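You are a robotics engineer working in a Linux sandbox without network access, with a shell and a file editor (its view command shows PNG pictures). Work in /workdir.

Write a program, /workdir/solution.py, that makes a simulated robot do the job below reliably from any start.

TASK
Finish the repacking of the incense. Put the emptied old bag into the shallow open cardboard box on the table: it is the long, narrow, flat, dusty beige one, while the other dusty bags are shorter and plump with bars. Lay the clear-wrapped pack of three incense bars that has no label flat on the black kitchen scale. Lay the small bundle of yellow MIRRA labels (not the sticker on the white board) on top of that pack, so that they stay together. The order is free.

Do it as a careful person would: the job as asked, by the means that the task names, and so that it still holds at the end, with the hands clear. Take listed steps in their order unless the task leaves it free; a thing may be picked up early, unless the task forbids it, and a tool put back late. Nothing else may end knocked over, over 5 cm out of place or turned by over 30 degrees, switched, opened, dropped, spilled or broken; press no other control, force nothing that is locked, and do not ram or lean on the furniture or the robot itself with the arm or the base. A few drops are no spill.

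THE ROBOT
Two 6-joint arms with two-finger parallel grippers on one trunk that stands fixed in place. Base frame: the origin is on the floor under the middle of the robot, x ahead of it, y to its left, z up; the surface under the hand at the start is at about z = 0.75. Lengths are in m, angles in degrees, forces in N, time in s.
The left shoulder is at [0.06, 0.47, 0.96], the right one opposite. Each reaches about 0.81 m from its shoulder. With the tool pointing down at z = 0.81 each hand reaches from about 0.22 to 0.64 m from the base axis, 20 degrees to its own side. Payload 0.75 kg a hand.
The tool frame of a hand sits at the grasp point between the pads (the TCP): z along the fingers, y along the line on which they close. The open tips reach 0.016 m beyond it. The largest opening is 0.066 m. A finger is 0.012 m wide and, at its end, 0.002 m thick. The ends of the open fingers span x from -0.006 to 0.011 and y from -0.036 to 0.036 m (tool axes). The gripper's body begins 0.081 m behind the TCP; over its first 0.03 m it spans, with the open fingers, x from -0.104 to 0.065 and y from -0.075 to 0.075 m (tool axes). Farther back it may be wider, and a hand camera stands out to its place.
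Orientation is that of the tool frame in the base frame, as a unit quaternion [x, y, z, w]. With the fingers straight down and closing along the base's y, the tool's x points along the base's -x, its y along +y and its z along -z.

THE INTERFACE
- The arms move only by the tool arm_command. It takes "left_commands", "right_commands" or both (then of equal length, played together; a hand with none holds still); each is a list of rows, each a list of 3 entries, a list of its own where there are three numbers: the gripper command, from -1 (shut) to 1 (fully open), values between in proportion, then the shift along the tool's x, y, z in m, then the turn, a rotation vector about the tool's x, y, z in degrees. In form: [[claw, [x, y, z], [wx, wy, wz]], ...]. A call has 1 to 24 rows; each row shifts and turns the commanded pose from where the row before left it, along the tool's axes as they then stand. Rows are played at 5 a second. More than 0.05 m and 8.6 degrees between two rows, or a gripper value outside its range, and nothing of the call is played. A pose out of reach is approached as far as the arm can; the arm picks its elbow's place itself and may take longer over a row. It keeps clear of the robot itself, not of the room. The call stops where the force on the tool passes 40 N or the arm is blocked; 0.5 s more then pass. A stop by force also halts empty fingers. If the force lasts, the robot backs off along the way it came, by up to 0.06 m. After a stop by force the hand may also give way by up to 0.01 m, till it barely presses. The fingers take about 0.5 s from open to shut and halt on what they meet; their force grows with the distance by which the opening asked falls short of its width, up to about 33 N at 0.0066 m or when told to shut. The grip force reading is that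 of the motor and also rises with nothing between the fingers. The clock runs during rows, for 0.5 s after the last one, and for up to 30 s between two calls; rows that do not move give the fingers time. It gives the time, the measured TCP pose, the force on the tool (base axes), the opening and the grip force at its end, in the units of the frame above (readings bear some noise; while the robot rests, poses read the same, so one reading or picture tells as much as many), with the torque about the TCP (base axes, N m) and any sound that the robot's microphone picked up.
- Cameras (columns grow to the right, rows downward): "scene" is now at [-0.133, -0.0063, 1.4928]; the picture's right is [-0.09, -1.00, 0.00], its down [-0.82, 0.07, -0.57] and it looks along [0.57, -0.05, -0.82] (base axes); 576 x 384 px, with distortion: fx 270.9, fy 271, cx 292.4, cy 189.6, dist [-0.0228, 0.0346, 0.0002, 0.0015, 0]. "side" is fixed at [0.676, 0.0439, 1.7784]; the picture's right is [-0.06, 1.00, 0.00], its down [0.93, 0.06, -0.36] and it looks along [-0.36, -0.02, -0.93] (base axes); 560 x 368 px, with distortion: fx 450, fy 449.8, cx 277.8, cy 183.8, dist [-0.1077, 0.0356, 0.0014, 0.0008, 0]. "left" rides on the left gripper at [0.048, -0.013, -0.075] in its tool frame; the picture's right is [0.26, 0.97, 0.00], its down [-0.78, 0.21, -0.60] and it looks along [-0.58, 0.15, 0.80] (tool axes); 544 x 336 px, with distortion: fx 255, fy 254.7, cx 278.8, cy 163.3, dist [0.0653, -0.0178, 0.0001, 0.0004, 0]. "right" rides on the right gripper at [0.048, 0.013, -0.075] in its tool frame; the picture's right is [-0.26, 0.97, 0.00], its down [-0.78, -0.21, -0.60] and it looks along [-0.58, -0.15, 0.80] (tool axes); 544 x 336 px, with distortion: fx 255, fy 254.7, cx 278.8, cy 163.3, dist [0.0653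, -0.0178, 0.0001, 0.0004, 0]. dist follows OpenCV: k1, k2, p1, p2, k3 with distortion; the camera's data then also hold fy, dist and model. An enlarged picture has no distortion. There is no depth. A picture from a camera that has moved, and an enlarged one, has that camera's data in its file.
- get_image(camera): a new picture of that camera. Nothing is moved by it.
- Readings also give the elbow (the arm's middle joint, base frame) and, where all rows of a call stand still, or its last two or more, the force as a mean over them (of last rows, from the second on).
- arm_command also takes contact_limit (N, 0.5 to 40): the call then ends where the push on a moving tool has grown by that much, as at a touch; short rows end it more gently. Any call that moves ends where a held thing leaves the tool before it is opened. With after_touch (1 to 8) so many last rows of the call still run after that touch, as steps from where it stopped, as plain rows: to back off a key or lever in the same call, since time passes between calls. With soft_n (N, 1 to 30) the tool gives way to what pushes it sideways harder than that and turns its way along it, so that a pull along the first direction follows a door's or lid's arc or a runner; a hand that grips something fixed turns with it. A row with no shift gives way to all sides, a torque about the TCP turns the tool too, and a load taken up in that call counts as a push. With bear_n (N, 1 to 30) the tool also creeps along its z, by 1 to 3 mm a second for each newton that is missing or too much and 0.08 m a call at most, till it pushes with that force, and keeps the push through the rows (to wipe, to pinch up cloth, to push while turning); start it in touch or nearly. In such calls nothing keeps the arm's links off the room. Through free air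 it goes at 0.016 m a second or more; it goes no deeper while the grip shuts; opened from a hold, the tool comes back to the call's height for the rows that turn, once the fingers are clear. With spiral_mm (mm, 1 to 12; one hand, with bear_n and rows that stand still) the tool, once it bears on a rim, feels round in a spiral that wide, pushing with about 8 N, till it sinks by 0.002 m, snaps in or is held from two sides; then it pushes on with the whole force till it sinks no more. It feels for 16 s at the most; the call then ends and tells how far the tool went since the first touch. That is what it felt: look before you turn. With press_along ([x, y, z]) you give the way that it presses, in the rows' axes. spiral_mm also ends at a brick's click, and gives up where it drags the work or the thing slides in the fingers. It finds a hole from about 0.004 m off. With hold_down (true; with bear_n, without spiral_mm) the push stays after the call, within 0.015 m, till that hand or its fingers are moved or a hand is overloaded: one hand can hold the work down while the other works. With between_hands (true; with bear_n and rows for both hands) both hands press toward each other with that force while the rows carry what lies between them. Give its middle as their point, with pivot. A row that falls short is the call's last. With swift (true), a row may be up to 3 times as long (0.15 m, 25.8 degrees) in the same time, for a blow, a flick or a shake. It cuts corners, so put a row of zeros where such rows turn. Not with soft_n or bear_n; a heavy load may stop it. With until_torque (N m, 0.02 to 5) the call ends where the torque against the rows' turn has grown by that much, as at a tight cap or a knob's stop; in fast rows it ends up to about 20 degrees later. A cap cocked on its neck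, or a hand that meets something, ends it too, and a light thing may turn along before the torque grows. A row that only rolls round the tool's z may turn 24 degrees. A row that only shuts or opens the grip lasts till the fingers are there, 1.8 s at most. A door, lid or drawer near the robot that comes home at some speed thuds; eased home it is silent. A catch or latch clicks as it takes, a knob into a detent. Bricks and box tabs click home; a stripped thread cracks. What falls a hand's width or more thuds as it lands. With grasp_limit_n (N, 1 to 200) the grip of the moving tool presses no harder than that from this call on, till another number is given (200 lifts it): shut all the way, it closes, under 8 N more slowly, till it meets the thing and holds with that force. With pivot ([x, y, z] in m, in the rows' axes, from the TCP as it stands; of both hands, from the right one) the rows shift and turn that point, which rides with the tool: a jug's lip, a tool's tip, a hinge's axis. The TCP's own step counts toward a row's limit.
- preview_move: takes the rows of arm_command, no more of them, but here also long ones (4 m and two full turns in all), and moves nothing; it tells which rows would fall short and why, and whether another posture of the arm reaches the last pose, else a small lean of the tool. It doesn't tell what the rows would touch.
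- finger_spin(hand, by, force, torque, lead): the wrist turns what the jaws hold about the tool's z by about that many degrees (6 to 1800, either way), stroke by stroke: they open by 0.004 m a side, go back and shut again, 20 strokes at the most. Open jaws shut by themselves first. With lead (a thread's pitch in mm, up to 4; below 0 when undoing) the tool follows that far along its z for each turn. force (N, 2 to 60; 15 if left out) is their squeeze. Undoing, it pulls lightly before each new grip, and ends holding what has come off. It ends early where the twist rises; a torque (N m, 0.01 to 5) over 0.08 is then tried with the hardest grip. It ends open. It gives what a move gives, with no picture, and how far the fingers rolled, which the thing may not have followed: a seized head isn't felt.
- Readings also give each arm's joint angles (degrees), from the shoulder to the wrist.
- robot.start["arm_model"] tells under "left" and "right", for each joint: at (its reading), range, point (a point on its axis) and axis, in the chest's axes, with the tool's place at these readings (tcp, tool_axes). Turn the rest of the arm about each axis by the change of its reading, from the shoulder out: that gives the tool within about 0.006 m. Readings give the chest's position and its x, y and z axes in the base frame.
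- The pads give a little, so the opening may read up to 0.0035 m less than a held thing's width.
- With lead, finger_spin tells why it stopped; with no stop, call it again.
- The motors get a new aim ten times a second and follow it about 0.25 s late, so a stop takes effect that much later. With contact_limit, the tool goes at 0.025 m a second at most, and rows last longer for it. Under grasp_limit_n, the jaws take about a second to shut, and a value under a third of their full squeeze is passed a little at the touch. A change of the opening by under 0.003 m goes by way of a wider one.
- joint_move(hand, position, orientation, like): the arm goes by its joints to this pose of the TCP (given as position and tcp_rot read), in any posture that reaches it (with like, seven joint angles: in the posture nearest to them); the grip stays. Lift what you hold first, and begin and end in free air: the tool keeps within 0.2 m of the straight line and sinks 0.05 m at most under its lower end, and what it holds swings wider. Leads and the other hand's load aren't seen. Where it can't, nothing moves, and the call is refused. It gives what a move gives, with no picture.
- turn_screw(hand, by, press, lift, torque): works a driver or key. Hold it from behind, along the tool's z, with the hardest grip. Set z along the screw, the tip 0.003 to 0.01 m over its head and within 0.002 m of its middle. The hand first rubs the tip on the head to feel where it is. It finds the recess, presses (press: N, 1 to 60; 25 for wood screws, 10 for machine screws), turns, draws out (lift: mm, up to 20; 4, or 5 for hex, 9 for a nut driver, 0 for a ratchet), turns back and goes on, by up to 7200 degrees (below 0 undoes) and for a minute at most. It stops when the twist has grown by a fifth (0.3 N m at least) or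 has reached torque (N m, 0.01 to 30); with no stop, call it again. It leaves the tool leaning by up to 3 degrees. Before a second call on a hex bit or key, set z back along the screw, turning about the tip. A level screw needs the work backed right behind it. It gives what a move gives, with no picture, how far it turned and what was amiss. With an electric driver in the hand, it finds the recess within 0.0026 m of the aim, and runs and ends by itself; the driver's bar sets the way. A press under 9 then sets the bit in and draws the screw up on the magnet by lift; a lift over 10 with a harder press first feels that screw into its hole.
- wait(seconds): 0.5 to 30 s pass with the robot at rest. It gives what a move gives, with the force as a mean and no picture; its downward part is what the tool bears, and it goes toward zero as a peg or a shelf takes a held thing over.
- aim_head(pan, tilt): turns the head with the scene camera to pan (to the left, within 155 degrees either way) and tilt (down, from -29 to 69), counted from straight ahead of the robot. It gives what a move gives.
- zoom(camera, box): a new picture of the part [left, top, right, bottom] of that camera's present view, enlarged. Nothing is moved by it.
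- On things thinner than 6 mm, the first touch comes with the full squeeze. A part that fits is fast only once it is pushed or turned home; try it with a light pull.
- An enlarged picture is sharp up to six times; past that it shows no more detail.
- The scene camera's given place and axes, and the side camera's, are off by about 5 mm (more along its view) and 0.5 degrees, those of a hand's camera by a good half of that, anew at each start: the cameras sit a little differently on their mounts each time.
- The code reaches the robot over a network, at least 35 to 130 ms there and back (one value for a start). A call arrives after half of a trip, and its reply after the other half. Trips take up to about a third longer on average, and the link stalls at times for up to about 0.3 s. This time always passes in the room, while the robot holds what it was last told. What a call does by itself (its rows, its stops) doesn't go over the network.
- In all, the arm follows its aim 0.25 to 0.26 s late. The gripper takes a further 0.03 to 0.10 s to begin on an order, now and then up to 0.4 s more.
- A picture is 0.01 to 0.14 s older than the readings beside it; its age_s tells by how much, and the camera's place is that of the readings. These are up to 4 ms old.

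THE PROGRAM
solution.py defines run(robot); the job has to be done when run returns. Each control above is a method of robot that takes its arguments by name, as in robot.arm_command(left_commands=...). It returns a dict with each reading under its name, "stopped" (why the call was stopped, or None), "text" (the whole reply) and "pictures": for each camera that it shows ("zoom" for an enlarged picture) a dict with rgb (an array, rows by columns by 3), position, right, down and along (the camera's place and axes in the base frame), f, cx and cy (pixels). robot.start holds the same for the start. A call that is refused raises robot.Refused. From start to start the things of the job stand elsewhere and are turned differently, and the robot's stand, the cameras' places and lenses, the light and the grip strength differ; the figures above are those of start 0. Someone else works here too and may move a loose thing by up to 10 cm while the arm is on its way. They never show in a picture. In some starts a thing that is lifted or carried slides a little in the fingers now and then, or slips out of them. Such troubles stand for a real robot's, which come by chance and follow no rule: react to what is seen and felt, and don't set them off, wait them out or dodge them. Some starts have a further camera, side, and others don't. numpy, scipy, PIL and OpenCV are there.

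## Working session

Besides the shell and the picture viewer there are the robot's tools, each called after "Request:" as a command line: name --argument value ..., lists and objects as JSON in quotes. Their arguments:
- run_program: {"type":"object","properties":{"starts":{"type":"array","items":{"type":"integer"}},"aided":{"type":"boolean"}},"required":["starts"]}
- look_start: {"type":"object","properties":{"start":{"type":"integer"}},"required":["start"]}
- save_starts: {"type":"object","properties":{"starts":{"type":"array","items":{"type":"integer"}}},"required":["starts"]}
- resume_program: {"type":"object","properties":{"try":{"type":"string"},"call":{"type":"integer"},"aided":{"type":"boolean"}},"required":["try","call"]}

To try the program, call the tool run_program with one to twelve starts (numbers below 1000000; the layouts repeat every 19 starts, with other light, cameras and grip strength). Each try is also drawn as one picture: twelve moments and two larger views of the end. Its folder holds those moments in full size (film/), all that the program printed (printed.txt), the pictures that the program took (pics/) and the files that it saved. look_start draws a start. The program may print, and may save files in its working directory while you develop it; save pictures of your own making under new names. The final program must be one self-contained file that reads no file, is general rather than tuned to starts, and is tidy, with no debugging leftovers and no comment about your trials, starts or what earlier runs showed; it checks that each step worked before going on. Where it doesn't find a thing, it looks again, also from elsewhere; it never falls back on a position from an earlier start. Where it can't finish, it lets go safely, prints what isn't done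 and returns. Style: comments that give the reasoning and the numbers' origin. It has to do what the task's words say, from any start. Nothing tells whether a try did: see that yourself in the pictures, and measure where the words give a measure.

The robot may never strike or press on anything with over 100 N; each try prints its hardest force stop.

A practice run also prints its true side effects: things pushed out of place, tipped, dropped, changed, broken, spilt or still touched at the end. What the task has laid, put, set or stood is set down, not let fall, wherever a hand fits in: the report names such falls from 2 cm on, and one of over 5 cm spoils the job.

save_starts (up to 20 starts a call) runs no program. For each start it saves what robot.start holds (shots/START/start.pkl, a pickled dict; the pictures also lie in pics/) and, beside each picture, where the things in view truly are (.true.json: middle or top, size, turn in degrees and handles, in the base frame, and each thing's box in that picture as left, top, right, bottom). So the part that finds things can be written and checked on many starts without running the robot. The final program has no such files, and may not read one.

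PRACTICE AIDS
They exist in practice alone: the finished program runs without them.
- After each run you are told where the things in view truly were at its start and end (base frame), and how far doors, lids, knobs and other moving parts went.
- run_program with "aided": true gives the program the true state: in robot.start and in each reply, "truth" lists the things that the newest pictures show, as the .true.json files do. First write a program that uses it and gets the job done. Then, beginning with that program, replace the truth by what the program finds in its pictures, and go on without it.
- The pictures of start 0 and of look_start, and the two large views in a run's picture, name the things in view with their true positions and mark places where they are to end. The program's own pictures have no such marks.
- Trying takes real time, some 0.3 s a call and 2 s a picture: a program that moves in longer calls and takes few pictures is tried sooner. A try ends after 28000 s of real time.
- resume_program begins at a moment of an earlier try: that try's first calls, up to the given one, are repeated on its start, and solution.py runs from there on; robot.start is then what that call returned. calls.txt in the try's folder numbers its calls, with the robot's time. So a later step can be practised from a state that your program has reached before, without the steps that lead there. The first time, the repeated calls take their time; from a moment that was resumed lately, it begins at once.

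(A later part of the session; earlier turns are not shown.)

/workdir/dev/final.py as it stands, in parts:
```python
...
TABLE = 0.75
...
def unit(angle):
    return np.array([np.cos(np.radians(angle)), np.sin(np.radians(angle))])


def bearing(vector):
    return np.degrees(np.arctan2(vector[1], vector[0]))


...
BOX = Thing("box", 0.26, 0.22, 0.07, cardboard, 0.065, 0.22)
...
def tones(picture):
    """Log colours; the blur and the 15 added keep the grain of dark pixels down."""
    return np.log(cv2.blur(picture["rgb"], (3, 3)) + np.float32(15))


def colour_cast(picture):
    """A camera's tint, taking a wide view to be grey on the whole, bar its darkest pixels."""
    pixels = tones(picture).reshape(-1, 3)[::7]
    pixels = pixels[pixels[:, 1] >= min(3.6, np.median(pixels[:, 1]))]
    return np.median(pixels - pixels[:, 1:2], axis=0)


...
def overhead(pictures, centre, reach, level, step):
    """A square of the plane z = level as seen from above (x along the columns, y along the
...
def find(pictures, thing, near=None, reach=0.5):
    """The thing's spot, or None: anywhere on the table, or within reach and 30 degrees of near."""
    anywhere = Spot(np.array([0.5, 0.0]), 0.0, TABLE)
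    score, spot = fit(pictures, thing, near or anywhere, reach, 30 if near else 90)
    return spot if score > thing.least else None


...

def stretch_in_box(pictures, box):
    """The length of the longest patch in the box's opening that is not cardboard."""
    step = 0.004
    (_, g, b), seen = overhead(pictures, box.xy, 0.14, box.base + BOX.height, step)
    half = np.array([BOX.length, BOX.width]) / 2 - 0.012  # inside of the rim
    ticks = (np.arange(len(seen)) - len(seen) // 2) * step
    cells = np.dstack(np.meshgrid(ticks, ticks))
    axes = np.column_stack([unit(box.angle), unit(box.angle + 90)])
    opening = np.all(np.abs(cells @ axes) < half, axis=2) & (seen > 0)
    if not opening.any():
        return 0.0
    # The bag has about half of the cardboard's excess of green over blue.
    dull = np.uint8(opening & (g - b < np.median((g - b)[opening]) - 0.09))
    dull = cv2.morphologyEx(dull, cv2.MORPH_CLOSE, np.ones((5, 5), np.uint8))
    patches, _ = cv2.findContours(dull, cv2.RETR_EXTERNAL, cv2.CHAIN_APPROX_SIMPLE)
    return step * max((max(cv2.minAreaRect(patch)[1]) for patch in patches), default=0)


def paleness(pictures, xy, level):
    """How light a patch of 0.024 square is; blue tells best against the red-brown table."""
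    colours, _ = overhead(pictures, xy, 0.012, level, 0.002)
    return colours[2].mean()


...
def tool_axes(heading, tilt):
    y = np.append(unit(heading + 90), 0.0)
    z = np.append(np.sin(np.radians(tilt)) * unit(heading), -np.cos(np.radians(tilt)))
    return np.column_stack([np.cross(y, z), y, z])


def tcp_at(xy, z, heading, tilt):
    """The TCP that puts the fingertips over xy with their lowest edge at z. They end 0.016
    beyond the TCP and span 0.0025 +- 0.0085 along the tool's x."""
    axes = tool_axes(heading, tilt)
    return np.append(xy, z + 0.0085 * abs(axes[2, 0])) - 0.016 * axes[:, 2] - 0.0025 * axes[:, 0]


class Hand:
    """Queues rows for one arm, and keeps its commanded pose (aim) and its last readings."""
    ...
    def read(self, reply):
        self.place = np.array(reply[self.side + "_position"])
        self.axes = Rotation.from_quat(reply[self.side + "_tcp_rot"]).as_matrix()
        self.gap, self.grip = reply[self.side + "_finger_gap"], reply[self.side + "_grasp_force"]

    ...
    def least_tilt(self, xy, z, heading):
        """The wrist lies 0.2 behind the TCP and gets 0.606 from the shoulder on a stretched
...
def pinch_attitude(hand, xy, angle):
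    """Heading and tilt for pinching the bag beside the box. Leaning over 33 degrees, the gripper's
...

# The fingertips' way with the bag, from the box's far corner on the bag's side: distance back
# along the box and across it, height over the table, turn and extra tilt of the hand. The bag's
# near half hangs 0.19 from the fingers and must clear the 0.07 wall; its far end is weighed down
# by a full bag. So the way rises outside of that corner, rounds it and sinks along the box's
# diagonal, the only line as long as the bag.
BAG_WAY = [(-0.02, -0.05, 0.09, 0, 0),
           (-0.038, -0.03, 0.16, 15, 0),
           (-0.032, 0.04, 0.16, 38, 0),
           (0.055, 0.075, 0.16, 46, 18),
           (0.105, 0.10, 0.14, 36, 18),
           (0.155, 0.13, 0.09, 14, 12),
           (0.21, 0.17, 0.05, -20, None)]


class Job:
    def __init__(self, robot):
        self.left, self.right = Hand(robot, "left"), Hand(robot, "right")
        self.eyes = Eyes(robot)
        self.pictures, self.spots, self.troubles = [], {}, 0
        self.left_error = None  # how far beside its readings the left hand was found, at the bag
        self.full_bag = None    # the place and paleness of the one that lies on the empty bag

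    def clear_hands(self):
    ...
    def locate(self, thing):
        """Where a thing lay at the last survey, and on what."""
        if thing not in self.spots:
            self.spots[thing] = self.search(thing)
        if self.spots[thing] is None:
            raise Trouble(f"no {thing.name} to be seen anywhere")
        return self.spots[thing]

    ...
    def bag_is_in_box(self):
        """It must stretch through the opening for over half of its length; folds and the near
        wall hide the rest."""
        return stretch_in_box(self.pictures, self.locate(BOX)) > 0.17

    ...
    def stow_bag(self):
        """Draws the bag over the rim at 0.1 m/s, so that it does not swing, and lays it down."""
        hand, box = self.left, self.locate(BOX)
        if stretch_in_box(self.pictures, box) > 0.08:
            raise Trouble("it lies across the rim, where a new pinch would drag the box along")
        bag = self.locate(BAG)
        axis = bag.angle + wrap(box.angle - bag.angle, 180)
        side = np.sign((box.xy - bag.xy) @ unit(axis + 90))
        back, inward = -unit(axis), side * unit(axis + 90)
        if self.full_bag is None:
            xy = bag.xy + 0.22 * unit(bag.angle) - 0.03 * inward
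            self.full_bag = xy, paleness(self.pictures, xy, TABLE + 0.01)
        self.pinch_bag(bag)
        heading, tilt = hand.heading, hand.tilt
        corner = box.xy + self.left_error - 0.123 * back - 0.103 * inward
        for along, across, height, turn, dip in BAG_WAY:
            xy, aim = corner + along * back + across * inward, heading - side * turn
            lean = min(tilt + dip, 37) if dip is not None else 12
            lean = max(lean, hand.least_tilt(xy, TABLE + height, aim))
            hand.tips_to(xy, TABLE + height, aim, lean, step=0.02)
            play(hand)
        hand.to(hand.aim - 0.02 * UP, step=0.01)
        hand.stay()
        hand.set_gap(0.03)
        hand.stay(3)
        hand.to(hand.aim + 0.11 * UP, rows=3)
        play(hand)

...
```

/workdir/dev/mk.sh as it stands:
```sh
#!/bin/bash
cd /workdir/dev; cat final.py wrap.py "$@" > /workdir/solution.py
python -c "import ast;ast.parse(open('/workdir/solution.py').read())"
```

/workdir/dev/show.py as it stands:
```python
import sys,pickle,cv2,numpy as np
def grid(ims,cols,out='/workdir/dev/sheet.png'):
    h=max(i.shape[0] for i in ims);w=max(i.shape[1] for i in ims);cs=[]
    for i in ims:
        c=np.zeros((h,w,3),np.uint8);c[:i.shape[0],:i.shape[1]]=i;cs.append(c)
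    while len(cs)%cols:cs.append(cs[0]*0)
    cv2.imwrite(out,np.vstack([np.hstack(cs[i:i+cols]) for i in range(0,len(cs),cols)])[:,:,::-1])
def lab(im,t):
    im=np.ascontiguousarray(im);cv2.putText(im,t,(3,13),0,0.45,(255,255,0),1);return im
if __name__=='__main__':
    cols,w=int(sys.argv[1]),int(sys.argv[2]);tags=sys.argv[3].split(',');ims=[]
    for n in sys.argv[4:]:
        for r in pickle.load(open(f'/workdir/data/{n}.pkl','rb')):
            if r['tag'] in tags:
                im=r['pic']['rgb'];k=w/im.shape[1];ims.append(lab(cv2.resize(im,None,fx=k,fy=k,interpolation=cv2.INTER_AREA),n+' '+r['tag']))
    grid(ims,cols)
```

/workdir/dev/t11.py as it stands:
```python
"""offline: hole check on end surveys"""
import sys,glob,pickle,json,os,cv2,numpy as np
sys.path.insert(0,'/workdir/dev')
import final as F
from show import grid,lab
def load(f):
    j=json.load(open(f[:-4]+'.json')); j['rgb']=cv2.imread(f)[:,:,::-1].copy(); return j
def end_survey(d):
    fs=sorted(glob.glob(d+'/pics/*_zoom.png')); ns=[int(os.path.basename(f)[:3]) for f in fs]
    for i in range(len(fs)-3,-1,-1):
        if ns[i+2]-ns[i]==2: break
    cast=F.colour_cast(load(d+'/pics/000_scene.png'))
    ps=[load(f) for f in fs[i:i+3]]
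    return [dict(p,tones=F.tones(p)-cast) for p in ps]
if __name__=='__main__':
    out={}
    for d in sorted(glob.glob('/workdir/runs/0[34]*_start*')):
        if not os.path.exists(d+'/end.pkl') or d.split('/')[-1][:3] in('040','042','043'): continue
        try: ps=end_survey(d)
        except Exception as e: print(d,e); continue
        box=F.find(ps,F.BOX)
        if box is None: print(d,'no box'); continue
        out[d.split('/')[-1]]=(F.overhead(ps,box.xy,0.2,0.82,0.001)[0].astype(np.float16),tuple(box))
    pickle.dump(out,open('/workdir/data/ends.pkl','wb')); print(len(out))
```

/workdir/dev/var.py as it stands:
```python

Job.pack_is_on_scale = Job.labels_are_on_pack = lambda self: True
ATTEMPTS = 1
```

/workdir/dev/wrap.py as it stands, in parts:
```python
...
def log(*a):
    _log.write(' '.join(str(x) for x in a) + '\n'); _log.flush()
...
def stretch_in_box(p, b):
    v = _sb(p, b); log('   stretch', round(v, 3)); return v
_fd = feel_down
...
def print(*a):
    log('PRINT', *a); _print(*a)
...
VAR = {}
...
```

View /workdir/dev/sheet.png

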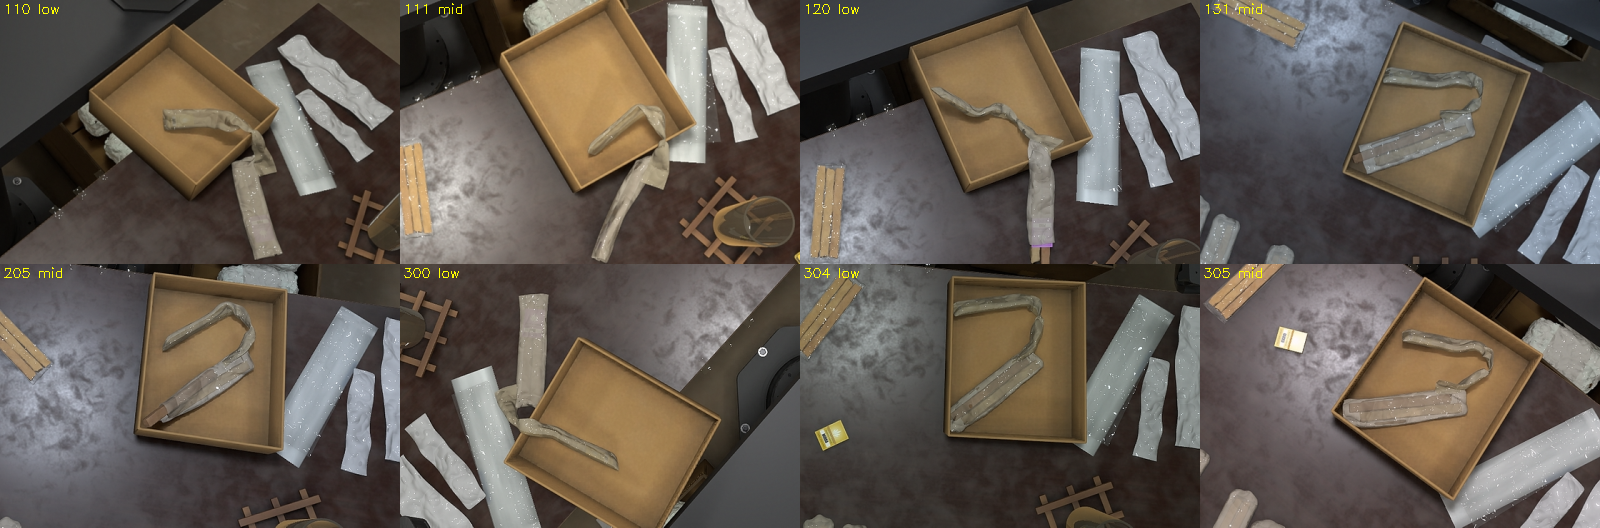

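```bash
cd /workdir/dev; grep -v '^   s' ../runs/059_start111/log.txt | cut -c1-140 | tail -22; cat > t13.py <<'E'
import sys,pickle,numpy as np
sys.path.insert(0,'/workdir/dev')
import final as F
S=np.array([0.06,0.47,0.96])
class H: shoulder=S; radial=F.Hand.radial; least_tilt=F.Hand.least_tilt
def roll(xy,z,h,t):
    zt=F.tool_axes(h,t)[:,2];W=F.tcp_at(xy,z,h,t)-0.2*zt
    d=W-S;n=np.linalg.norm(d);az=F.bearing(d);dip=np.degrees(np.arctan2(-d[2],np.hypot(*d[:2])))+np.degrees(np.arccos(min(1,n/0.606)))
    f=F.tool_axes(az,90-dip)[:,2];lat=np.append(F.unit(az+90),0);dn=np.cross(lat,f)
    return np.degrees(np.arctan2(zt@lat,zt@dn)),np.degrees(np.arccos(zt@f))
for off in ((0,0),(0,.05),(.05,.15),(.05,.05),(.05,0)):
    hand=H();aimed=np.array([0.547,0.07])+off;heading,tilt=F.pinch_attitude(hand,aimed,6)
    corner=np.array([0.541,0.123])+off;P=[]
    for along,across,height,turn,dip in F.BAG_WAY:
        xy=corner+[-along,across];aim=heading-turn;lean=min(tilt+dip,37) if dip is not None else 12
        P.append([*xy,0.75+height,aim,max(lean,hand.least_tilt(xy,0.75+height,aim))])
    out=[]
    for a,b in zip(P,P[1:]):
        r=[roll(p[:2],*p[2:]) for p in np.linspace(a,b,8)];out.append('%d/%d'%min(r,key=lambda x:x[1]))
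    print(off,round(heading),tilt,[round(p[4]) for p in P],out)
E
python t13.py
```

```text
l t=7.7 p=[0.526  0.0643 0.8732] err=[-4.  -0.4  3.9] h=-4 a=29 F=[-14.2, 13.8, 0.4] gap=0.0658 G=0.1 
l t=9.0 p=[0.5879 0.0612 0.8049] err=[-3.8 -2.   5.6] h=-13 a=29 F=[-18.4, 14.5, 5.5] gap=0.0538 G=0.1 
l t=10.8 p=[0.5911 0.0603 0.7707] err=[-1.4 -4.5 10.4] h=-13 a=29 F=[-18.8, 15.2, 10.6] gap=0.0542 G=0.0 
l t=11.7 p=[0.5927 0.0587 0.7711] err=[ 0.2 -6.1 15.8] h=-13 a=29 F=[-21.2, 16.4, 14.8] gap=0.0543 G=0.7 
   borne at 1.8
l t=13.9 p=[0.5915 0.0612 0.7745] err=[-1.  -3.6  5.4] h=-13 a=29 F=[-5.3, 3.4, 5.1] gap=0.0541 G=0.0 
l t=16.3 p=[0.5886 0.0636 0.7714] err=[-3.9 -1.2 -9.1] h=-13 a=29 F=[-3.7, 1.6, -0.6] gap=0.0057 G=0.0 
l t=17.7 p=[0.5891 0.0634 0.7709] err=[-3.4 -1.4 -9.6] h=-13 a=29 F=[9.8, -9.9, -1.4] gap=0.0018 G=1.6 
l t=19.4 p=[0.5864 0.0672 0.8   ] err=[ -6.1   2.4 -28.5] h=-13 a=29 F=[-0.3, -0.4, -9.4] gap=0.0018 G=1.2 
l t=20.5 p=[0.6044 0.0683 0.8292] err=[ -4.9  -0.6 -25.2] h=-13 a=34 F=[27.6, -24.2, -5.1] gap=0.0018 G=1.1 
l t=22.1 p=[0.6238 0.0905 0.8843] err=[ -3.6  -0.6 -30.1] h=-28 a=34 F=[1.9, -1.9, -7.9] gap=0.0018 G=1.1 
l t=24.5 p=[0.6214 0.1595 0.8924] err=[ -0.7  -2.5 -21.9] h=-51 a=29 F=[26.7, -13.2, -2.5] gap=0.0018 G=1.2 
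l t=26.2 p=[0.5331 0.1955 0.8858] err=[ -0.7  -1.4 -13.6] h=-59 a=37 F=[16.9, -7.1, -4.6] gap=0.0018 G=0.9 
l t=27.6 p=[0.4828 0.2197 0.8644] err=[  0.7  -0.1 -10. ] h=-49 a=37 F=[14.9, -3.8, -5.0] gap=0.0018 G=1.0 
l t=29.5 p=[0.4418 0.2404 0.8437] err=[12.2 -5.8 -0.7] h=-27 a=37 F=[13.5, -5.9, -6.9] gap=0.0018 G=1.8 
PRINT Trouble in putting the empty bag into the box: a pose was out of reach
l t=30.6 p=[0.4444 0.2387 0.8463] err=[ 2.6 -1.7 14.6] h=-32 a=36 F=[4.0, 0.4, 6.6] gap=0.0018 G=1.4 
   borne at 76.9
l t=33.2 p=[0.437  0.2424 0.888 ] err=[-4.8  2.  -4.3] h=-32 a=36 F=[-0.3, 1.1, -10.7] gap=0.0544 G=0.0 
TRUE pack -80,207,-12 a-16 lab 191,28,-1
PRINT Not done: putting the empty bag into the box.
PRINT Out of place: the full bag that clung to the empty one has been dragged along.
(0, 0) 6 20 [26, 25, 20, 37, 37, 32, 12] ['19/65', '1/61', '-14/24', '10/16', '10/16', '49/23']
(0, 0.05) 6 12 [13, 16, 12, 30, 30, 24, 12] ['9/73', '0/71', '-14/34', '-3/25', '10/24', '23/25']
(0.05, 0.15) 6 12 [12, 15, 12, 30, 30, 24, 12] ['6/70', '0/74', '-24/40', '-22/30', '2/21', '2/21']
(0.05, 0.05) 6 22 [28, 28, 22, 37, 37, 34, 12] ['19/61', '2/60', '-24/28', '-14/17', '23/13', '49/16']
(0.05, 0) -4 30 [35, 35, 30, 37, 37, 37, 12] ['18/52', '2/50', '-28/33', '-22/21', '27/10', '57/11']
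```

```bash
cd /workdir/dev; python - <<'E'
s=open('final.py').read()
def rep(a,b):
    global s
    assert s.count(a)==1,(s.count(a),a)
    s=s.replace(a,b)
a=s.index('def stretch_in_box');b=s.index('def paleness')
s=s[:a]+'''def stretch_in_box(pictures, box):
    """The length of the longest patch in the box's opening that is not cardboard, and whether
    that patch is ringed by cardboard, which it is not if it lies across the rim."""
    step = 0.002
    (_, g, b), seen = overhead(pictures, box.xy, 0.2, box.base + BOX.height, step)
    ticks = (np.arange(len(seen)) - len(seen) // 2) * step
    axes = np.column_stack([unit(box.angle), unit(box.angle + 90)])
    inset = np.array([BOX.length, BOX.width]) / 2 - np.abs(np.dstack(np.meshgrid(ticks, ticks)) @ axes)
    inset = inset.min(axis=2)
    opening = (inset > 0.012) & (seen > 0)
    if not opening.any():
        return 0.0, False
    # The bag has about half of the cardboard's excess of green over blue.
    dull = np.uint8(g - b < 0.72 * np.median((g - b)[opening]))
    _, regions = cv2.connectedComponents(cv2.morphologyEx(dull, cv2.MORPH_OPEN, np.ones((3, 3))))
    beyond = np.isin(regions, regions[inset < -0.012]) & (regions > 0)
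    inside = cv2.morphologyEx(np.uint8(opening & (regions > 0)), cv2.MORPH_CLOSE, np.ones((9, 9)))
    patches, _ = cv2.findContours(inside, cv2.RETR_EXTERNAL, cv2.CHAIN_APPROX_SIMPLE)
    length = step * max((max(cv2.minAreaRect(patch)[1]) for patch in patches), default=0)
    return length, not (beyond & (inset > 0.03)).any()


'''+s[b:]
open('final_try.py','w').write(s)
E
cat > t14.py <<'E'
import sys,glob,os,numpy as np,cv2
sys.path.insert(0,'/workdir/dev')
import final_try as F
from t11 import load
from show import grid,lab
ims=[]
for d in sorted(sum((glob.glob(f'/workdir/runs/{r}_*') for r in sys.argv[1:]),[])):
    fs=sorted(glob.glob(d+'/pics/*_zoom.png')); ns=[int(os.path.basename(f)[:3]) for f in fs]
    idx=[i for i in range(len(fs)-2) if ns[i+2]-ns[i]==2]
    if not idx: continue
    cast=F.colour_cast(load(d+'/pics/000_scene.png'))
    P=[[dict(p,tones=F.tones(p)-cast) for p in map(load,fs[i:i+3])] for i in (idx[0],idx[-1])]
    B=[F.find(p,F.BOX) for p in P]
    r=[F.stretch_in_box(p,b) if b else None for p,b in zip(P,B)]
    print(d[-12:],r[0] and round(r[0][0],3),r[1] and (round(r[1][0],3),r[1][1]),B[1] and int(1000*np.linalg.norm(B[1].xy-B[0].xy)))
    col=F.overhead(P[1],(B[1] or B[0]).xy,0.2,0.82,0.002)[0].transpose(1,2,0)
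    im=np.clip(np.exp(col)*1.3-15,0,255).astype(np.uint8).transpose(1,0,2)[::-1,::-1]
    ims.append(lab(im,d[-12:].replace('start','')+(' %.2f %s'%r[1] if r[1] else '')))
grid(ims,8)
E
python t14.py 045 049 050 052 059
```

```text
045_start205 0.0 (0.24, False) 26
045_start206 0.004 (0.239, True) 16
049_start110 0.0 (0.274, False) 9
049_start111 0.0 (0.252, True) 11
049_start120 0.0 (0.24, True) 2
049_start126 0.0 (0.274, True) 9
049_start131 0.0 (0.214, True) 4
049_start205 0.0 (0.265, False) 11
050_start300 0.004 (0.249, False) 9
050_start301 0.0 (0.226, True) 20
052_start107 0.0 (0.0, True) 0
052_start300 0.0 (0.258, True) 36
052_start302 0.0 (0.236, True) 6
052_start303 0.0 (0.23, True) 6
052_start304 0.0 (0.274, True) 6
052_start305 0.0 (0.269, True) 5
059_start110 0.0 (0.0, True) 0
059_start111 0.004 (0.147, False) 58
059_start120 0.0 (0.232, False) 84
059_start131 0.0 (0.19, True) 14
059_start205 0.0 (0.269, True) 7
059_start300 0.004 (0.188, False) 130
059_start304 0.0 (0.0, True) 0
059_start305 0.0 (0.204, True) 26
```

View /workdir/dev/sheet.png

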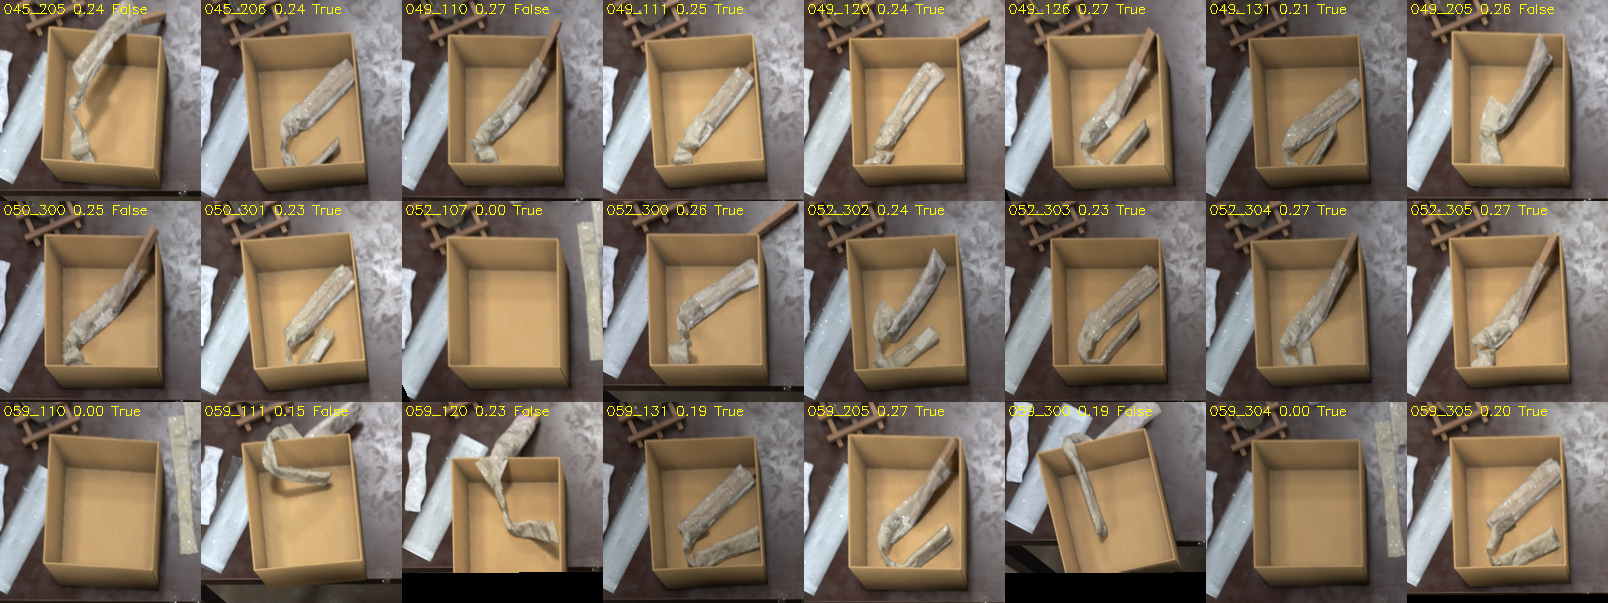

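```bash
cd /workdir/dev; cp final_try.py final.py; python - <<'E'
s=open('final.py').read()
def rep(a,b):
    global s
    assert s.count(a)==1,(s.count(a),a)
    s=s.replace(a,b)
rep('''    inset = np.array([BOX.length, BOX.width]) / 2 - np.abs(np.dstack(np.meshgrid(ticks, ticks)) @ axes)
    inset = inset.min(axis=2)
''','''    cells = np.dstack(np.meshgrid(ticks, ticks)) @ axes
    inset = np.min(np.array([BOX.length, BOX.width]) / 2 - np.abs(cells), axis=2)
''')
rep('''        """It must stretch through the opening for over half of its length; folds and the near
        wall hide the rest."""
        return stretch_in_box(self.pictures, self.locate(BOX)) > 0.17''','''        """Folds and the near wall may hide nearly half of it. But if something lies on the rim,
        that must be the full bag, which begins 0.24 from the empty one's near end."""
        length, ringed = stretch_in_box(self.pictures, self.locate(BOX))
        return length > (0.17 if ringed else 0.24)''')
rep('''        if stretch_in_box(self.pictures, box) > 0.08:''','''        if stretch_in_box(self.pictures, box)[0] > 0.08:''')
a=s.index("# The fingertips' way with the bag");b=s.index('class Job')
s=s[:a]+'''# The fingertips' way with the bag, from the box's far corner on the bag's side: distance back
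# along the box and across it, height over the table, and the hand's turn, extra tilt and greatest
# tilt. A full bag may cling to the far end, 0.05 from the fingers and 0.04 wide; it must clear the
# 0.07 wall or it drags the box. So the way rises outside of that corner, rounds it and sinks along
# the box's diagonal, the only line as long as the bag. The greatest tilt keeps the wrist bent by
# 15 degrees as the hand nears the shoulder.
BAG_WAY = [(-0.02, -0.05, 0.09, 0, 0, 37),
           (-0.038, -0.03, 0.16, 15, 0, 37),
           (-0.032, 0.04, 0.16, 38, 0, 37),
           (0.055, 0.075, 0.16, 46, 18, 37),
           (0.105, 0.10, 0.14, 36, 18, 31),
           (0.155, 0.13, 0.09, 14, 12, 21),
           (0.21, 0.17, 0.05, -20, 0, 12)]


'''+s[b:]
rep('''        for along, across, height, turn, dip in BAG_WAY:
''','''        for along, across, height, turn, dip, most in BAG_WAY:
''')
rep('''            lean = min(tilt + dip, 37) if dip is not None else 12
            lean = max(lean, hand.least_tilt(xy, TABLE + height, aim))
''','''            lean = max(min(tilt + dip, most), hand.least_tilt(xy, TABLE + height, aim))
''')
open('final.py','w').write(s)
s=open('wrap.py').read()
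s=s.replace("log('   stretch', round(v, 3)); return v","log('   stretch', round(v[0], 3), v[1]); return v")
open('wrap.py','w').write(s)
s=open('t13.py').read()
s=s.replace("turn,dip in","turn,dip,most in").replace("min(tilt+dip,37) if dip is not None else 12","min(tilt+dip,most)")
open('t13.py','w').write(s)
E
python t13.py; cat > var3.py <<'E'

_W = list(BAG_WAY)
def setup(robot):
    VAR['name'] = 'v3'
    BAG_WAY[:] = [(*w[:2], h, *w[3:]) for w, h in zip(_W, (0.09, 0.155, 0.16, 0.15, 0.12, 0.085, 0.05))]
E
./mk.sh var.py var3.py; awk 'length>100{print FILENAME": "FNR": "length}' final.py
```

```text
(0, 0) 6 20 [26, 25, 20, 37, 31, 21, 12] ['19/65', '1/61', '-14/24', '-8/24', '5/25', '20/32']
(0, 0.05) 6 12 [13, 16, 12, 30, 30, 21, 12] ['9/73', '0/71', '-14/34', '-3/25', '-3/25', '17/28']
(0.05, 0.15) 6 12 [12, 15, 12, 30, 30, 21, 12] ['6/70', '0/74', '-24/40', '-22/30', '0/26', '2/26']
(0.05, 0.05) 6 22 [28, 28, 22, 37, 31, 21, 12] ['19/61', '2/60', '-24/28', '-7/26', '-3/26', '13/30']
(0.05, 0) -4 30 [35, 35, 30, 37, 31, 21, 12] ['18/52', '2/50', '-28/33', '-13/29', '-4/28', '9/31']
```

Request:
run_program --starts '[300,110,120,304,126,111]' --aided true

```text
start 300: the program ran to its end; ended at 40 s after 34 calls; force stops 0; side effects: none; picture: runs/060_start300/film.png
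truly, at the start (base frame, m): empty dusty bag middle [0.554, 0.116, 0.756]; order box top [0.456, 0.272, 0.756], turned -92.0 degrees; unlabelled incense pack middle [0.454, -0.057, 0.756], turned -38.0 degrees; kitchen scale pan top [0.518, -0.25, 0.768], turned -90.0 degrees; bundle of mirra labels middle [0.638, -0.105, 0.755], turned -2.0 degrees; open order box middle [0.456, 0.272, 0.787], turned -92.0 degrees; label slip middle [0.529, 0.115, 0.751], its own corners [[0.505, 0.124, 0.751], [0.506, 0.103, 0.751], [0.554, 0.107, 0.751], [0.552, 0.127, 0.751]], 100% lying open; kitchen scale tare button middle [0.414, -0.305, 0.769], slid to -0.0 (shut 0.0, open 0.002); kitchen scale middle [0.5, -0.25, 0.759], turned -90.0 degrees; packing tape roll middle [0.437, -0.421, 0.774], turned -90.0 degrees; sealed bundle of cellophane bags middle [0.454, 0.471, 0.752], its own corners [[0.344, 0.568, 0.753], [0.312, 0.506, 0.753], [0.564, 0.374, 0.752], [0.597, 0.436, 0.753]], 100% lying open; new cellophane bag middle [0.449, 0.477, 0.755]; crumpled empty bag middle [0.509, 0.532, 0.757]
truly, at the end (base frame, m): empty dusty bag middle [0.372, 0.337, 0.784]; order box top [0.444, 0.283, 0.756], turned -89.0 degrees; unlabelled incense pack middle [0.454, -0.057, 0.756], turned -38.0 degrees; kitchen scale pan top [0.518, -0.25, 0.768], turned -90.0 degrees; bundle of mirra labels middle [0.638, -0.105, 0.755], turned -2.0 degrees; packing tape roll middle [0.437, -0.421, 0.774], turned -90.0 degrees; label slip middle [0.36, 0.348, 0.761], its own corners [[0.384, 0.358, 0.759], [0.383, 0.337, 0.759], [0.335, 0.339, 0.763], [0.336, 0.36, 0.764]], 100% lying open; new cellophane bag middle [0.449, 0.478, 0.755]; sealed bundle of cellophane bags middle [0.454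, 0.471, 0.752], its own corners [[0.344, 0.568, 0.753], [0.312, 0.506, 0.753], [0.564, 0.375, 0.752], [0.597, 0.437, 0.753]], 100% lying open; open order box middle [0.444, 0.282, 0.787], turned -89.0 degrees; crumpled empty bag middle [0.448, 0.602, 0.762]; crumpled empty bag middle [0.509, 0.532, 0.757]; dusty pino bag middle [0.495, 0.268, 0.764]; pino incense bar middle [0.502, 0.274, 0.763], turned 43.0 degrees; new cellophane bag middle [0.488, -0.625, 0.75]; kitchen scale middle [0.5, -0.25, 0.759], turned -90.0 degrees
truly, parts that move: kitchen scale tare button slides from 0 (shut) to 2 (open) mm: -0 at the start, -0 to -0 on the way, -0 at the end
All three steps are done.
Out of place: the full bag that clung to the empty one has been dragged along.

start 110: the program ran to its end; ended at 47 s after 34 calls; force stops 0; side effects: none; picture: runs/060_start110/film.png
truly, at the start (base frame, m): empty dusty bag middle [0.554, 0.117, 0.756]; order box top [0.456, 0.272, 0.756], turned -92.0 degrees; unlabelled incense pack middle [0.454, -0.057, 0.756], turned -38.0 degrees; kitchen scale pan top [0.518, -0.25, 0.768], turned -90.0 degrees; bundle of mirra labels middle [0.638, -0.105, 0.755], turned -2.0 degrees; open order box middle [0.456, 0.272, 0.787], turned -92.0 degrees; kitchen scale tare button middle [0.414, -0.305, 0.769], slid to -0.0 (shut 0.0, open 0.002); label slip middle [0.529, 0.115, 0.751], its own corners [[0.505, 0.124, 0.751], [0.506, 0.103, 0.751], [0.554, 0.107, 0.751], [0.552, 0.128, 0.751]], 100% lying open; kitchen scale middle [0.5, -0.25, 0.759], turned -90.0 degrees; packing tape roll middle [0.437, -0.421, 0.774], turned -90.0 degrees; sealed bundle of cellophane bags middle [0.454, 0.471, 0.752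], its own corners [[0.344, 0.568, 0.753], [0.311, 0.506, 0.753], [0.564, 0.375, 0.752], [0.597, 0.437, 0.753]], 100% lying open; new cellophane bag middle [0.449, 0.477, 0.755]; crumpled empty bag middle [0.509, 0.532, 0.757]; pino incense bar middle [0.74, 0.105, 0.756], turned -82.0 degrees
truly, at the end (base frame, m): empty dusty bag middle [0.374, 0.329, 0.785]; order box top [0.442, 0.284, 0.756], turned -89.0 degrees; unlabelled incense pack middle [0.454, -0.057, 0.756], turned -38.0 degrees; kitchen scale pan top [0.518, -0.25, 0.768], turned -90.0 degrees; bundle of mirra labels middle [0.638, -0.105, 0.755], turned -2.0 degrees; label slip middle [0.34, 0.337, 0.765], its own corners [[0.317, 0.347, 0.759], [0.317, 0.326, 0.759], [0.363, 0.327, 0.772], [0.363, 0.348, 0.772]], 100% lying open; packing tape roll middle [0.437, -0.421, 0.774], turned -90.0 degrees; new cellophane bag middle [0.449, 0.478, 0.755]; sealed bundle of cellophane bags middle [0.454, 0.471, 0.752], its own corners [[0.344, 0.568, 0.753], [0.311, 0.506, 0.753], [0.564, 0.375, 0.752], [0.596, 0.437, 0.753]], 100% lying open; kitchen scale tare button middle [0.414, -0.305, 0.769], slid to -0.0 (shut 0.0, open 0.002); open order box middle [0.442, 0.283, 0.787], turned -89.0 degrees; crumpled empty bag middle [0.448, 0.603, 0.762]; crumpled empty bag middle [0.509, 0.532, 0.757]; pino incense bar middle [0.5, 0.275, 0.763], turned 42.0 degrees; dusty pino bag middle [0.5, 0.266, 0.764]; new cellophane bag middle [0.488, -0.625, 0.75]
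truly, parts that move: kitchen scale tare button slides from 0 (shut) to 2 (open) mm: -0 at the start, -0 to -0 on the way, -0 at the end
All three steps are done.
Out of place: the full bag that clung to the empty one has been dragged along.

start 120: the program ran to its end; ended at 41 s after 33 calls; force stops 0; side effects: none; picture: runs/060_start120/film.png
truly, at the start (base frame, m): empty dusty bag middle [0.504, 0.066, 0.756]; order box top [0.418, 0.226, 0.756], turned -89.0 degrees; unlabelled incense pack middle [0.384, -0.078, 0.756], turned 66.0 degrees; kitchen scale pan top [0.468, -0.3, 0.768], turned -90.0 degrees; bundle of mirra labels middle [0.561, -0.073, 0.755], turned -55.0 degrees; open order box middle [0.418, 0.226, 0.787], turned -89.0 degrees; label slip middle [0.479, 0.065, 0.751], its own corners [[0.455, 0.074, 0.751], [0.456, 0.053, 0.751], [0.504, 0.057, 0.751], [0.502, 0.077, 0.751]], 100% lying open; kitchen scale tare button middle [0.364, -0.355, 0.769], slid to -0.0 (shut 0.0, open 0.002); kitchen scale middle [0.45, -0.3, 0.759], turned -90.0 degrees; sealed bundle of cellophane bags middle [0.404, 0.421, 0.752], its own corners [[0.294, 0.518, 0.753], [0.262, 0.456, 0.753], [0.514, 0.324, 0.752], [0.547, 0.387, 0.753]], 100% lying open; new cellophane bag middle [0.399, 0.427, 0.755]; packing tape roll middle [0.387, -0.471, 0.774], turned -90.0 degrees; pino incense bar middle [0.69, 0.055, 0.756], turned -82.0 degrees; pino incense bar middle [0.695, 0.039, 0.756], turned -82.0 degrees; dusty pino bag middle [0.705, 0.049, 0.757]
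truly, at the end (base frame, m): empty dusty bag middle [0.334, 0.28, 0.792]; order box top [0.412, 0.228, 0.756], turned -88.0 degrees; unlabelled incense pack middle [0.384, -0.078, 0.756], turned 66.0 degrees; kitchen scale pan top [0.468, -0.3, 0.768], turned -90.0 degrees; bundle of mirra labels middle [0.561, -0.073, 0.755], turned -55.0 degrees; packing tape roll middle [0.387, -0.471, 0.774], turned -90.0 degrees; kitchen scale tare button middle [0.364, -0.355, 0.769], slid to -0.0 (shut 0.0, open 0.002); new cellophane bag middle [0.399, 0.427, 0.755]; sealed bundle of cellophane bags middle [0.404, 0.421, 0.752], its own corners [[0.294, 0.518, 0.753], [0.262, 0.456, 0.753], [0.514, 0.324, 0.752], [0.547, 0.386, 0.753]], 100% lying open; crumpled empty bag middle [0.398, 0.552, 0.762]; label slip middle [0.334, 0.29, 0.769], its own corners [[0.357, 0.3, 0.762], [0.357, 0.279, 0.762], [0.311, 0.279, 0.776], [0.311, 0.3, 0.777]], 100% lying open; crumpled empty bag middle [0.459, 0.482, 0.757]; kitchen scale middle [0.45, -0.3, 0.759], turned -90.0 degrees; open order box middle [0.412, 0.228, 0.787], turned -88.0 degrees; mobile phone middle [0.525, -0.565, 0.754], turned -82.0 degrees; new cellophane bag middle [0.438, -0.675, 0.75]
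truly, parts that move: kitchen scale tare button slides from 0 (shut) to 2 (open) mm: -0 at the start, -0 to -0 on the way, -0 at the end
All three steps are done.
Out of place: the full bag that clung to the empty one has been dragged along.

start 304: the program ran to its end; ended at 54 s after 39 calls; force stops 1, the hardest at 40 N; side effects: none; picture: runs/060_start304/film.png
truly, at the start (base frame, m): empty dusty bag middle [0.504, 0.117, 0.756]; order box top [0.418, 0.276, 0.756], turned -89.0 degrees; unlabelled incense pack middle [0.353, -0.04, 0.756], turned 58.0 degrees; kitchen scale pan top [0.468, -0.25, 0.768], turned -90.0 degrees; bundle of mirra labels middle [0.555, -0.006, 0.755], turned 30.0 degrees; open order box middle [0.418, 0.276, 0.787], turned -89.0 degrees; label slip middle [0.479, 0.115, 0.751], its own corners [[0.455, 0.124, 0.751], [0.456, 0.103, 0.751], [0.504, 0.107, 0.751], [0.502, 0.128, 0.751]], 100% lying open; kitchen scale tare button middle [0.364, -0.305, 0.769], slid to -0.0 (shut 0.0, open 0.002); kitchen scale middle [0.45, -0.25, 0.759], turned -90.0 degrees; sealed bundle of cellophane bags middle [0.404, 0.471, 0.752], its own corners [[0.294, 0.568, 0.753], [0.261, 0.506, 0.753], [0.514, 0.375, 0.752], [0.547, 0.437, 0.753]], 100% lying open; new cellophane bag middle [0.399, 0.477, 0.755]; pino incense bar middle [0.69, 0.105, 0.756], turned -82.0 degrees; pino incense bar middle [0.695, 0.09, 0.756], turned -82.0 degrees
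truly, at the end (base frame, m): empty dusty bag middle [0.344, 0.323, 0.785]; order box top [0.415, 0.281, 0.756], turned -87.0 degrees; unlabelled incense pack middle [0.353, -0.04, 0.756], turned 58.0 degrees; kitchen scale pan top [0.468, -0.25, 0.768], turned -90.0 degrees; bundle of mirra labels middle [0.555, -0.006, 0.755], turned 30.0 degrees; packing tape roll middle [0.387, -0.421, 0.774], turned -90.0 degrees; new cellophane bag middle [0.399, 0.479, 0.755]; sealed bundle of cellophane bags middle [0.404, 0.471, 0.752], its own corners [[0.294, 0.568, 0.753], [0.261, 0.506, 0.753], [0.514, 0.375, 0.752], [0.547, 0.437, 0.753]], 100% lying open; kitchen scale tare button middle [0.364, -0.305, 0.769], slid to -0.0 (shut 0.0, open 0.002); label slip middle [0.341, 0.317, 0.76], its own corners [[0.363, 0.331, 0.76], [0.366, 0.31, 0.762], [0.318, 0.304, 0.76], [0.316, 0.325, 0.759]], 100% lying open; crumpled empty bag middle [0.398, 0.603, 0.762]; crumpled empty bag middle [0.459, 0.532, 0.757]; open order box middle [0.415, 0.28, 0.787], turned -87.0 degrees; dusty pino bag middle [0.454, 0.278, 0.774]; pino incense bar middle [0.463, 0.28, 0.773], turned 45.0 degrees; new cellophane bag middle [0.438, -0.625, 0.75]
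truly, parts that move: kitchen scale tare button slides from 0 (shut) to 2 (open) mm: -0 at the start, -0 to -0 on the way, -0 at the end
All three steps are done.
Out of place: the full bag that clung to the empty one has been dragged along.

start 126: the program ran to its end; ended at 39 s after 33 calls; force stops 0; side effects: none; picture: runs/060_start126/film.png
truly, at the start (base frame, m): empty dusty bag middle [0.554, 0.217, 0.756]; order box top [0.468, 0.376, 0.756], turned -89.0 degrees; unlabelled incense pack middle [0.379, 0.015, 0.756], turned 69.0 degrees; kitchen scale pan top [0.518, -0.15, 0.768], turned -90.0 degrees; bundle of mirra labels middle [0.617, 0.122, 0.755], turned -101.0 degrees; kitchen scale tare button middle [0.414, -0.205, 0.769], slid to -0.0 (shut 0.0, open 0.002); kitchen scale middle [0.5, -0.15, 0.759], turned -90.0 degrees; packing tape roll middle [0.437, -0.321, 0.774], turned -90.0 degrees; open order box middle [0.468, 0.376, 0.787], turned -89.0 degrees; label slip middle [0.529, 0.215, 0.751], its own corners [[0.505, 0.224, 0.751], [0.506, 0.203, 0.751], [0.554, 0.207, 0.751], [0.552, 0.228, 0.751]], 100% lying open
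truly, at the end (base frame, m): empty dusty bag middle [0.401, 0.401, 0.777]; order box top [0.46, 0.382, 0.756], turned -88.0 degrees; unlabelled incense pack middle [0.379, 0.015, 0.756], turned 69.0 degrees; kitchen scale pan top [0.518, -0.15, 0.768], turned -90.0 degrees; bundle of mirra labels middle [0.617, 0.122, 0.755], turned -101.0 degrees; label slip middle [0.413, 0.365, 0.761], its own corners [[0.437, 0.355, 0.758], [0.423, 0.341, 0.765], [0.389, 0.374, 0.763], [0.403, 0.389, 0.757]], 100% lying open; open order box middle [0.46, 0.381, 0.787], turned -88.0 degrees; packing tape roll middle [0.437, -0.321, 0.774], turned -90.0 degrees; dusty pino bag middle [0.498, 0.378, 0.764]; new cellophane bag middle [0.449, 0.579, 0.755]; pino incense bar middle [0.501, 0.386, 0.763], turned 47.0 degrees; sealed bundle of cellophane bags middle [0.454, 0.571, 0.752], its own corners [[0.344, 0.668, 0.753], [0.311, 0.606, 0.753], [0.564, 0.475, 0.752], [0.597, 0.537, 0.753]], 100% lying open; new cellophane bag middle [0.488, -0.525, 0.75]; tape strip middle [0.3, 0.236, 0.75], turned -96.0 degrees; pino incense bar middle [0.513, 0.351, 0.762], turned 45.0 degrees; new cellophane bag middle [0.488, -0.605, 0.75]
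truly, parts that move: kitchen scale tare button slides from 0 (shut) to 2 (open) mm: -0 at the start, -0 to -0 on the way, -0 at the end
All three steps are done.
Out of place: the full bag that clung to the empty one has been dragged along.

start 111: the program ran to its end; ended at 44 s after 33 calls; force stops 0; side effects: none; picture: runs/060_start111/film.png
truly, at the start (base frame, m): empty dusty bag middle [0.554, 0.067, 0.756]; order box top [0.468, 0.226, 0.756], turned -89.0 degrees; unlabelled incense pack middle [0.438, -0.093, 0.756], turned -106.0 degrees; kitchen scale pan top [0.518, -0.3, 0.768], turned -90.0 degrees; bundle of mirra labels middle [0.63, -0.118, 0.755], turned -166.0 degrees; open order box middle [0.468, 0.226, 0.787], turned -89.0 degrees; label slip middle [0.529, 0.065, 0.751], its own corners [[0.505, 0.074, 0.751], [0.506, 0.053, 0.751], [0.554, 0.057, 0.751], [0.552, 0.078, 0.751]], 100% lying open; kitchen scale tare button middle [0.414, -0.355, 0.769], slid to -0.0 (shut 0.0, open 0.002); kitchen scale middle [0.5, -0.3, 0.759], turned -90.0 degrees; sealed bundle of cellophane bags middle [0.454, 0.421, 0.752], its own corners [[0.344, 0.518, 0.753], [0.311, 0.456, 0.753], [0.564, 0.325, 0.752], [0.597, 0.387, 0.753]], 100% lying open; new cellophane bag middle [0.449, 0.427, 0.755]
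truly, at the end (base frame, m): empty dusty bag middle [0.396, 0.256, 0.777]; order box top [0.462, 0.238, 0.757], turned -85.0 degrees; unlabelled incense pack middle [0.438, -0.093, 0.756], turned -106.0 degrees; kitchen scale pan top [0.518, -0.3, 0.768], turned -90.0 degrees; bundle of mirra labels middle [0.63, -0.118, 0.755], turned -166.0 degrees; packing tape roll middle [0.437, -0.471, 0.774], turned -90.0 degrees; kitchen scale tare button middle [0.414, -0.355, 0.769], slid to -0.0 (shut 0.0, open 0.002); new cellophane bag middle [0.445, 0.434, 0.755]; sealed bundle of cellophane bags middle [0.454, 0.422, 0.752], its own corners [[0.344, 0.518, 0.753], [0.311, 0.456, 0.753], [0.564, 0.325, 0.752], [0.596, 0.387, 0.753]], 100% lying open; crumpled empty bag middle [0.448, 0.553, 0.762]; crumpled empty bag middle [0.507, 0.483, 0.756]; label slip middle [0.402, 0.223, 0.764], its own corners [[0.427, 0.216, 0.757], [0.417, 0.202, 0.769], [0.378, 0.231, 0.77], [0.388, 0.245, 0.758]], 99% lying open; open order box middle [0.462, 0.237, 0.788], turned -85.0 degrees; kitchen scale middle [0.5, -0.3, 0.759], turned -90.0 degrees; dusty pino bag middle [0.503, 0.232, 0.764]; new cellophane bag middle [0.488, -0.675, 0.75]
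truly, parts that move: kitchen scale tare button slides from 0 (shut) to 2 (open) mm: -0 at the start, -0 to -0 on the way, -0 at the end
All three steps are done.
Out of place: the full bag that clung to the empty one has been dragged along.
```

```bash
cd /workdir/dev; cp final.py ../solution.py; python ends.py 060 3 420 | cut -c1-240
```

```text
110 v3 box 17 | mid (190,150,35) top 64 (96,124,47) (112,106,17) (245,133,10) (247,175,9) pino (65,84,14) bars (65,93,13) str 0.25
111 v3 box 12 | mid (187,127,27) top 54 (123,122,16) (150,49,43) (222,175,28) (239,137,36) pino (82,94,14) bars str 0.229
120 v3 box 6 | mid (199,157,42) top 80 (120,120,47) (133,110,25) (245,185,74) (248,151,68) pino bars str 0.255
126 v3 box 9 | mid (181,125,27) top 54 (117,59,16) (149,34,32) (217,170,29) (233,136,21) pino (85,98,14) bars (81,106,13) (71,71,12) str 0.223
300 v3 box 15 | mid (194,159,34) top 59 (121,123,14) (122,107,30) (243,189,44) (249,154,50) pino (72,88,14) bars (65,93,13) str 0.257
304 v3 box 5 | mid (191,149,35) top 70 (103,144,36) (119,123,23) (246,165,48) (249,131,43) pino (84,98,24) bars (75,100,23) str 0.276
```

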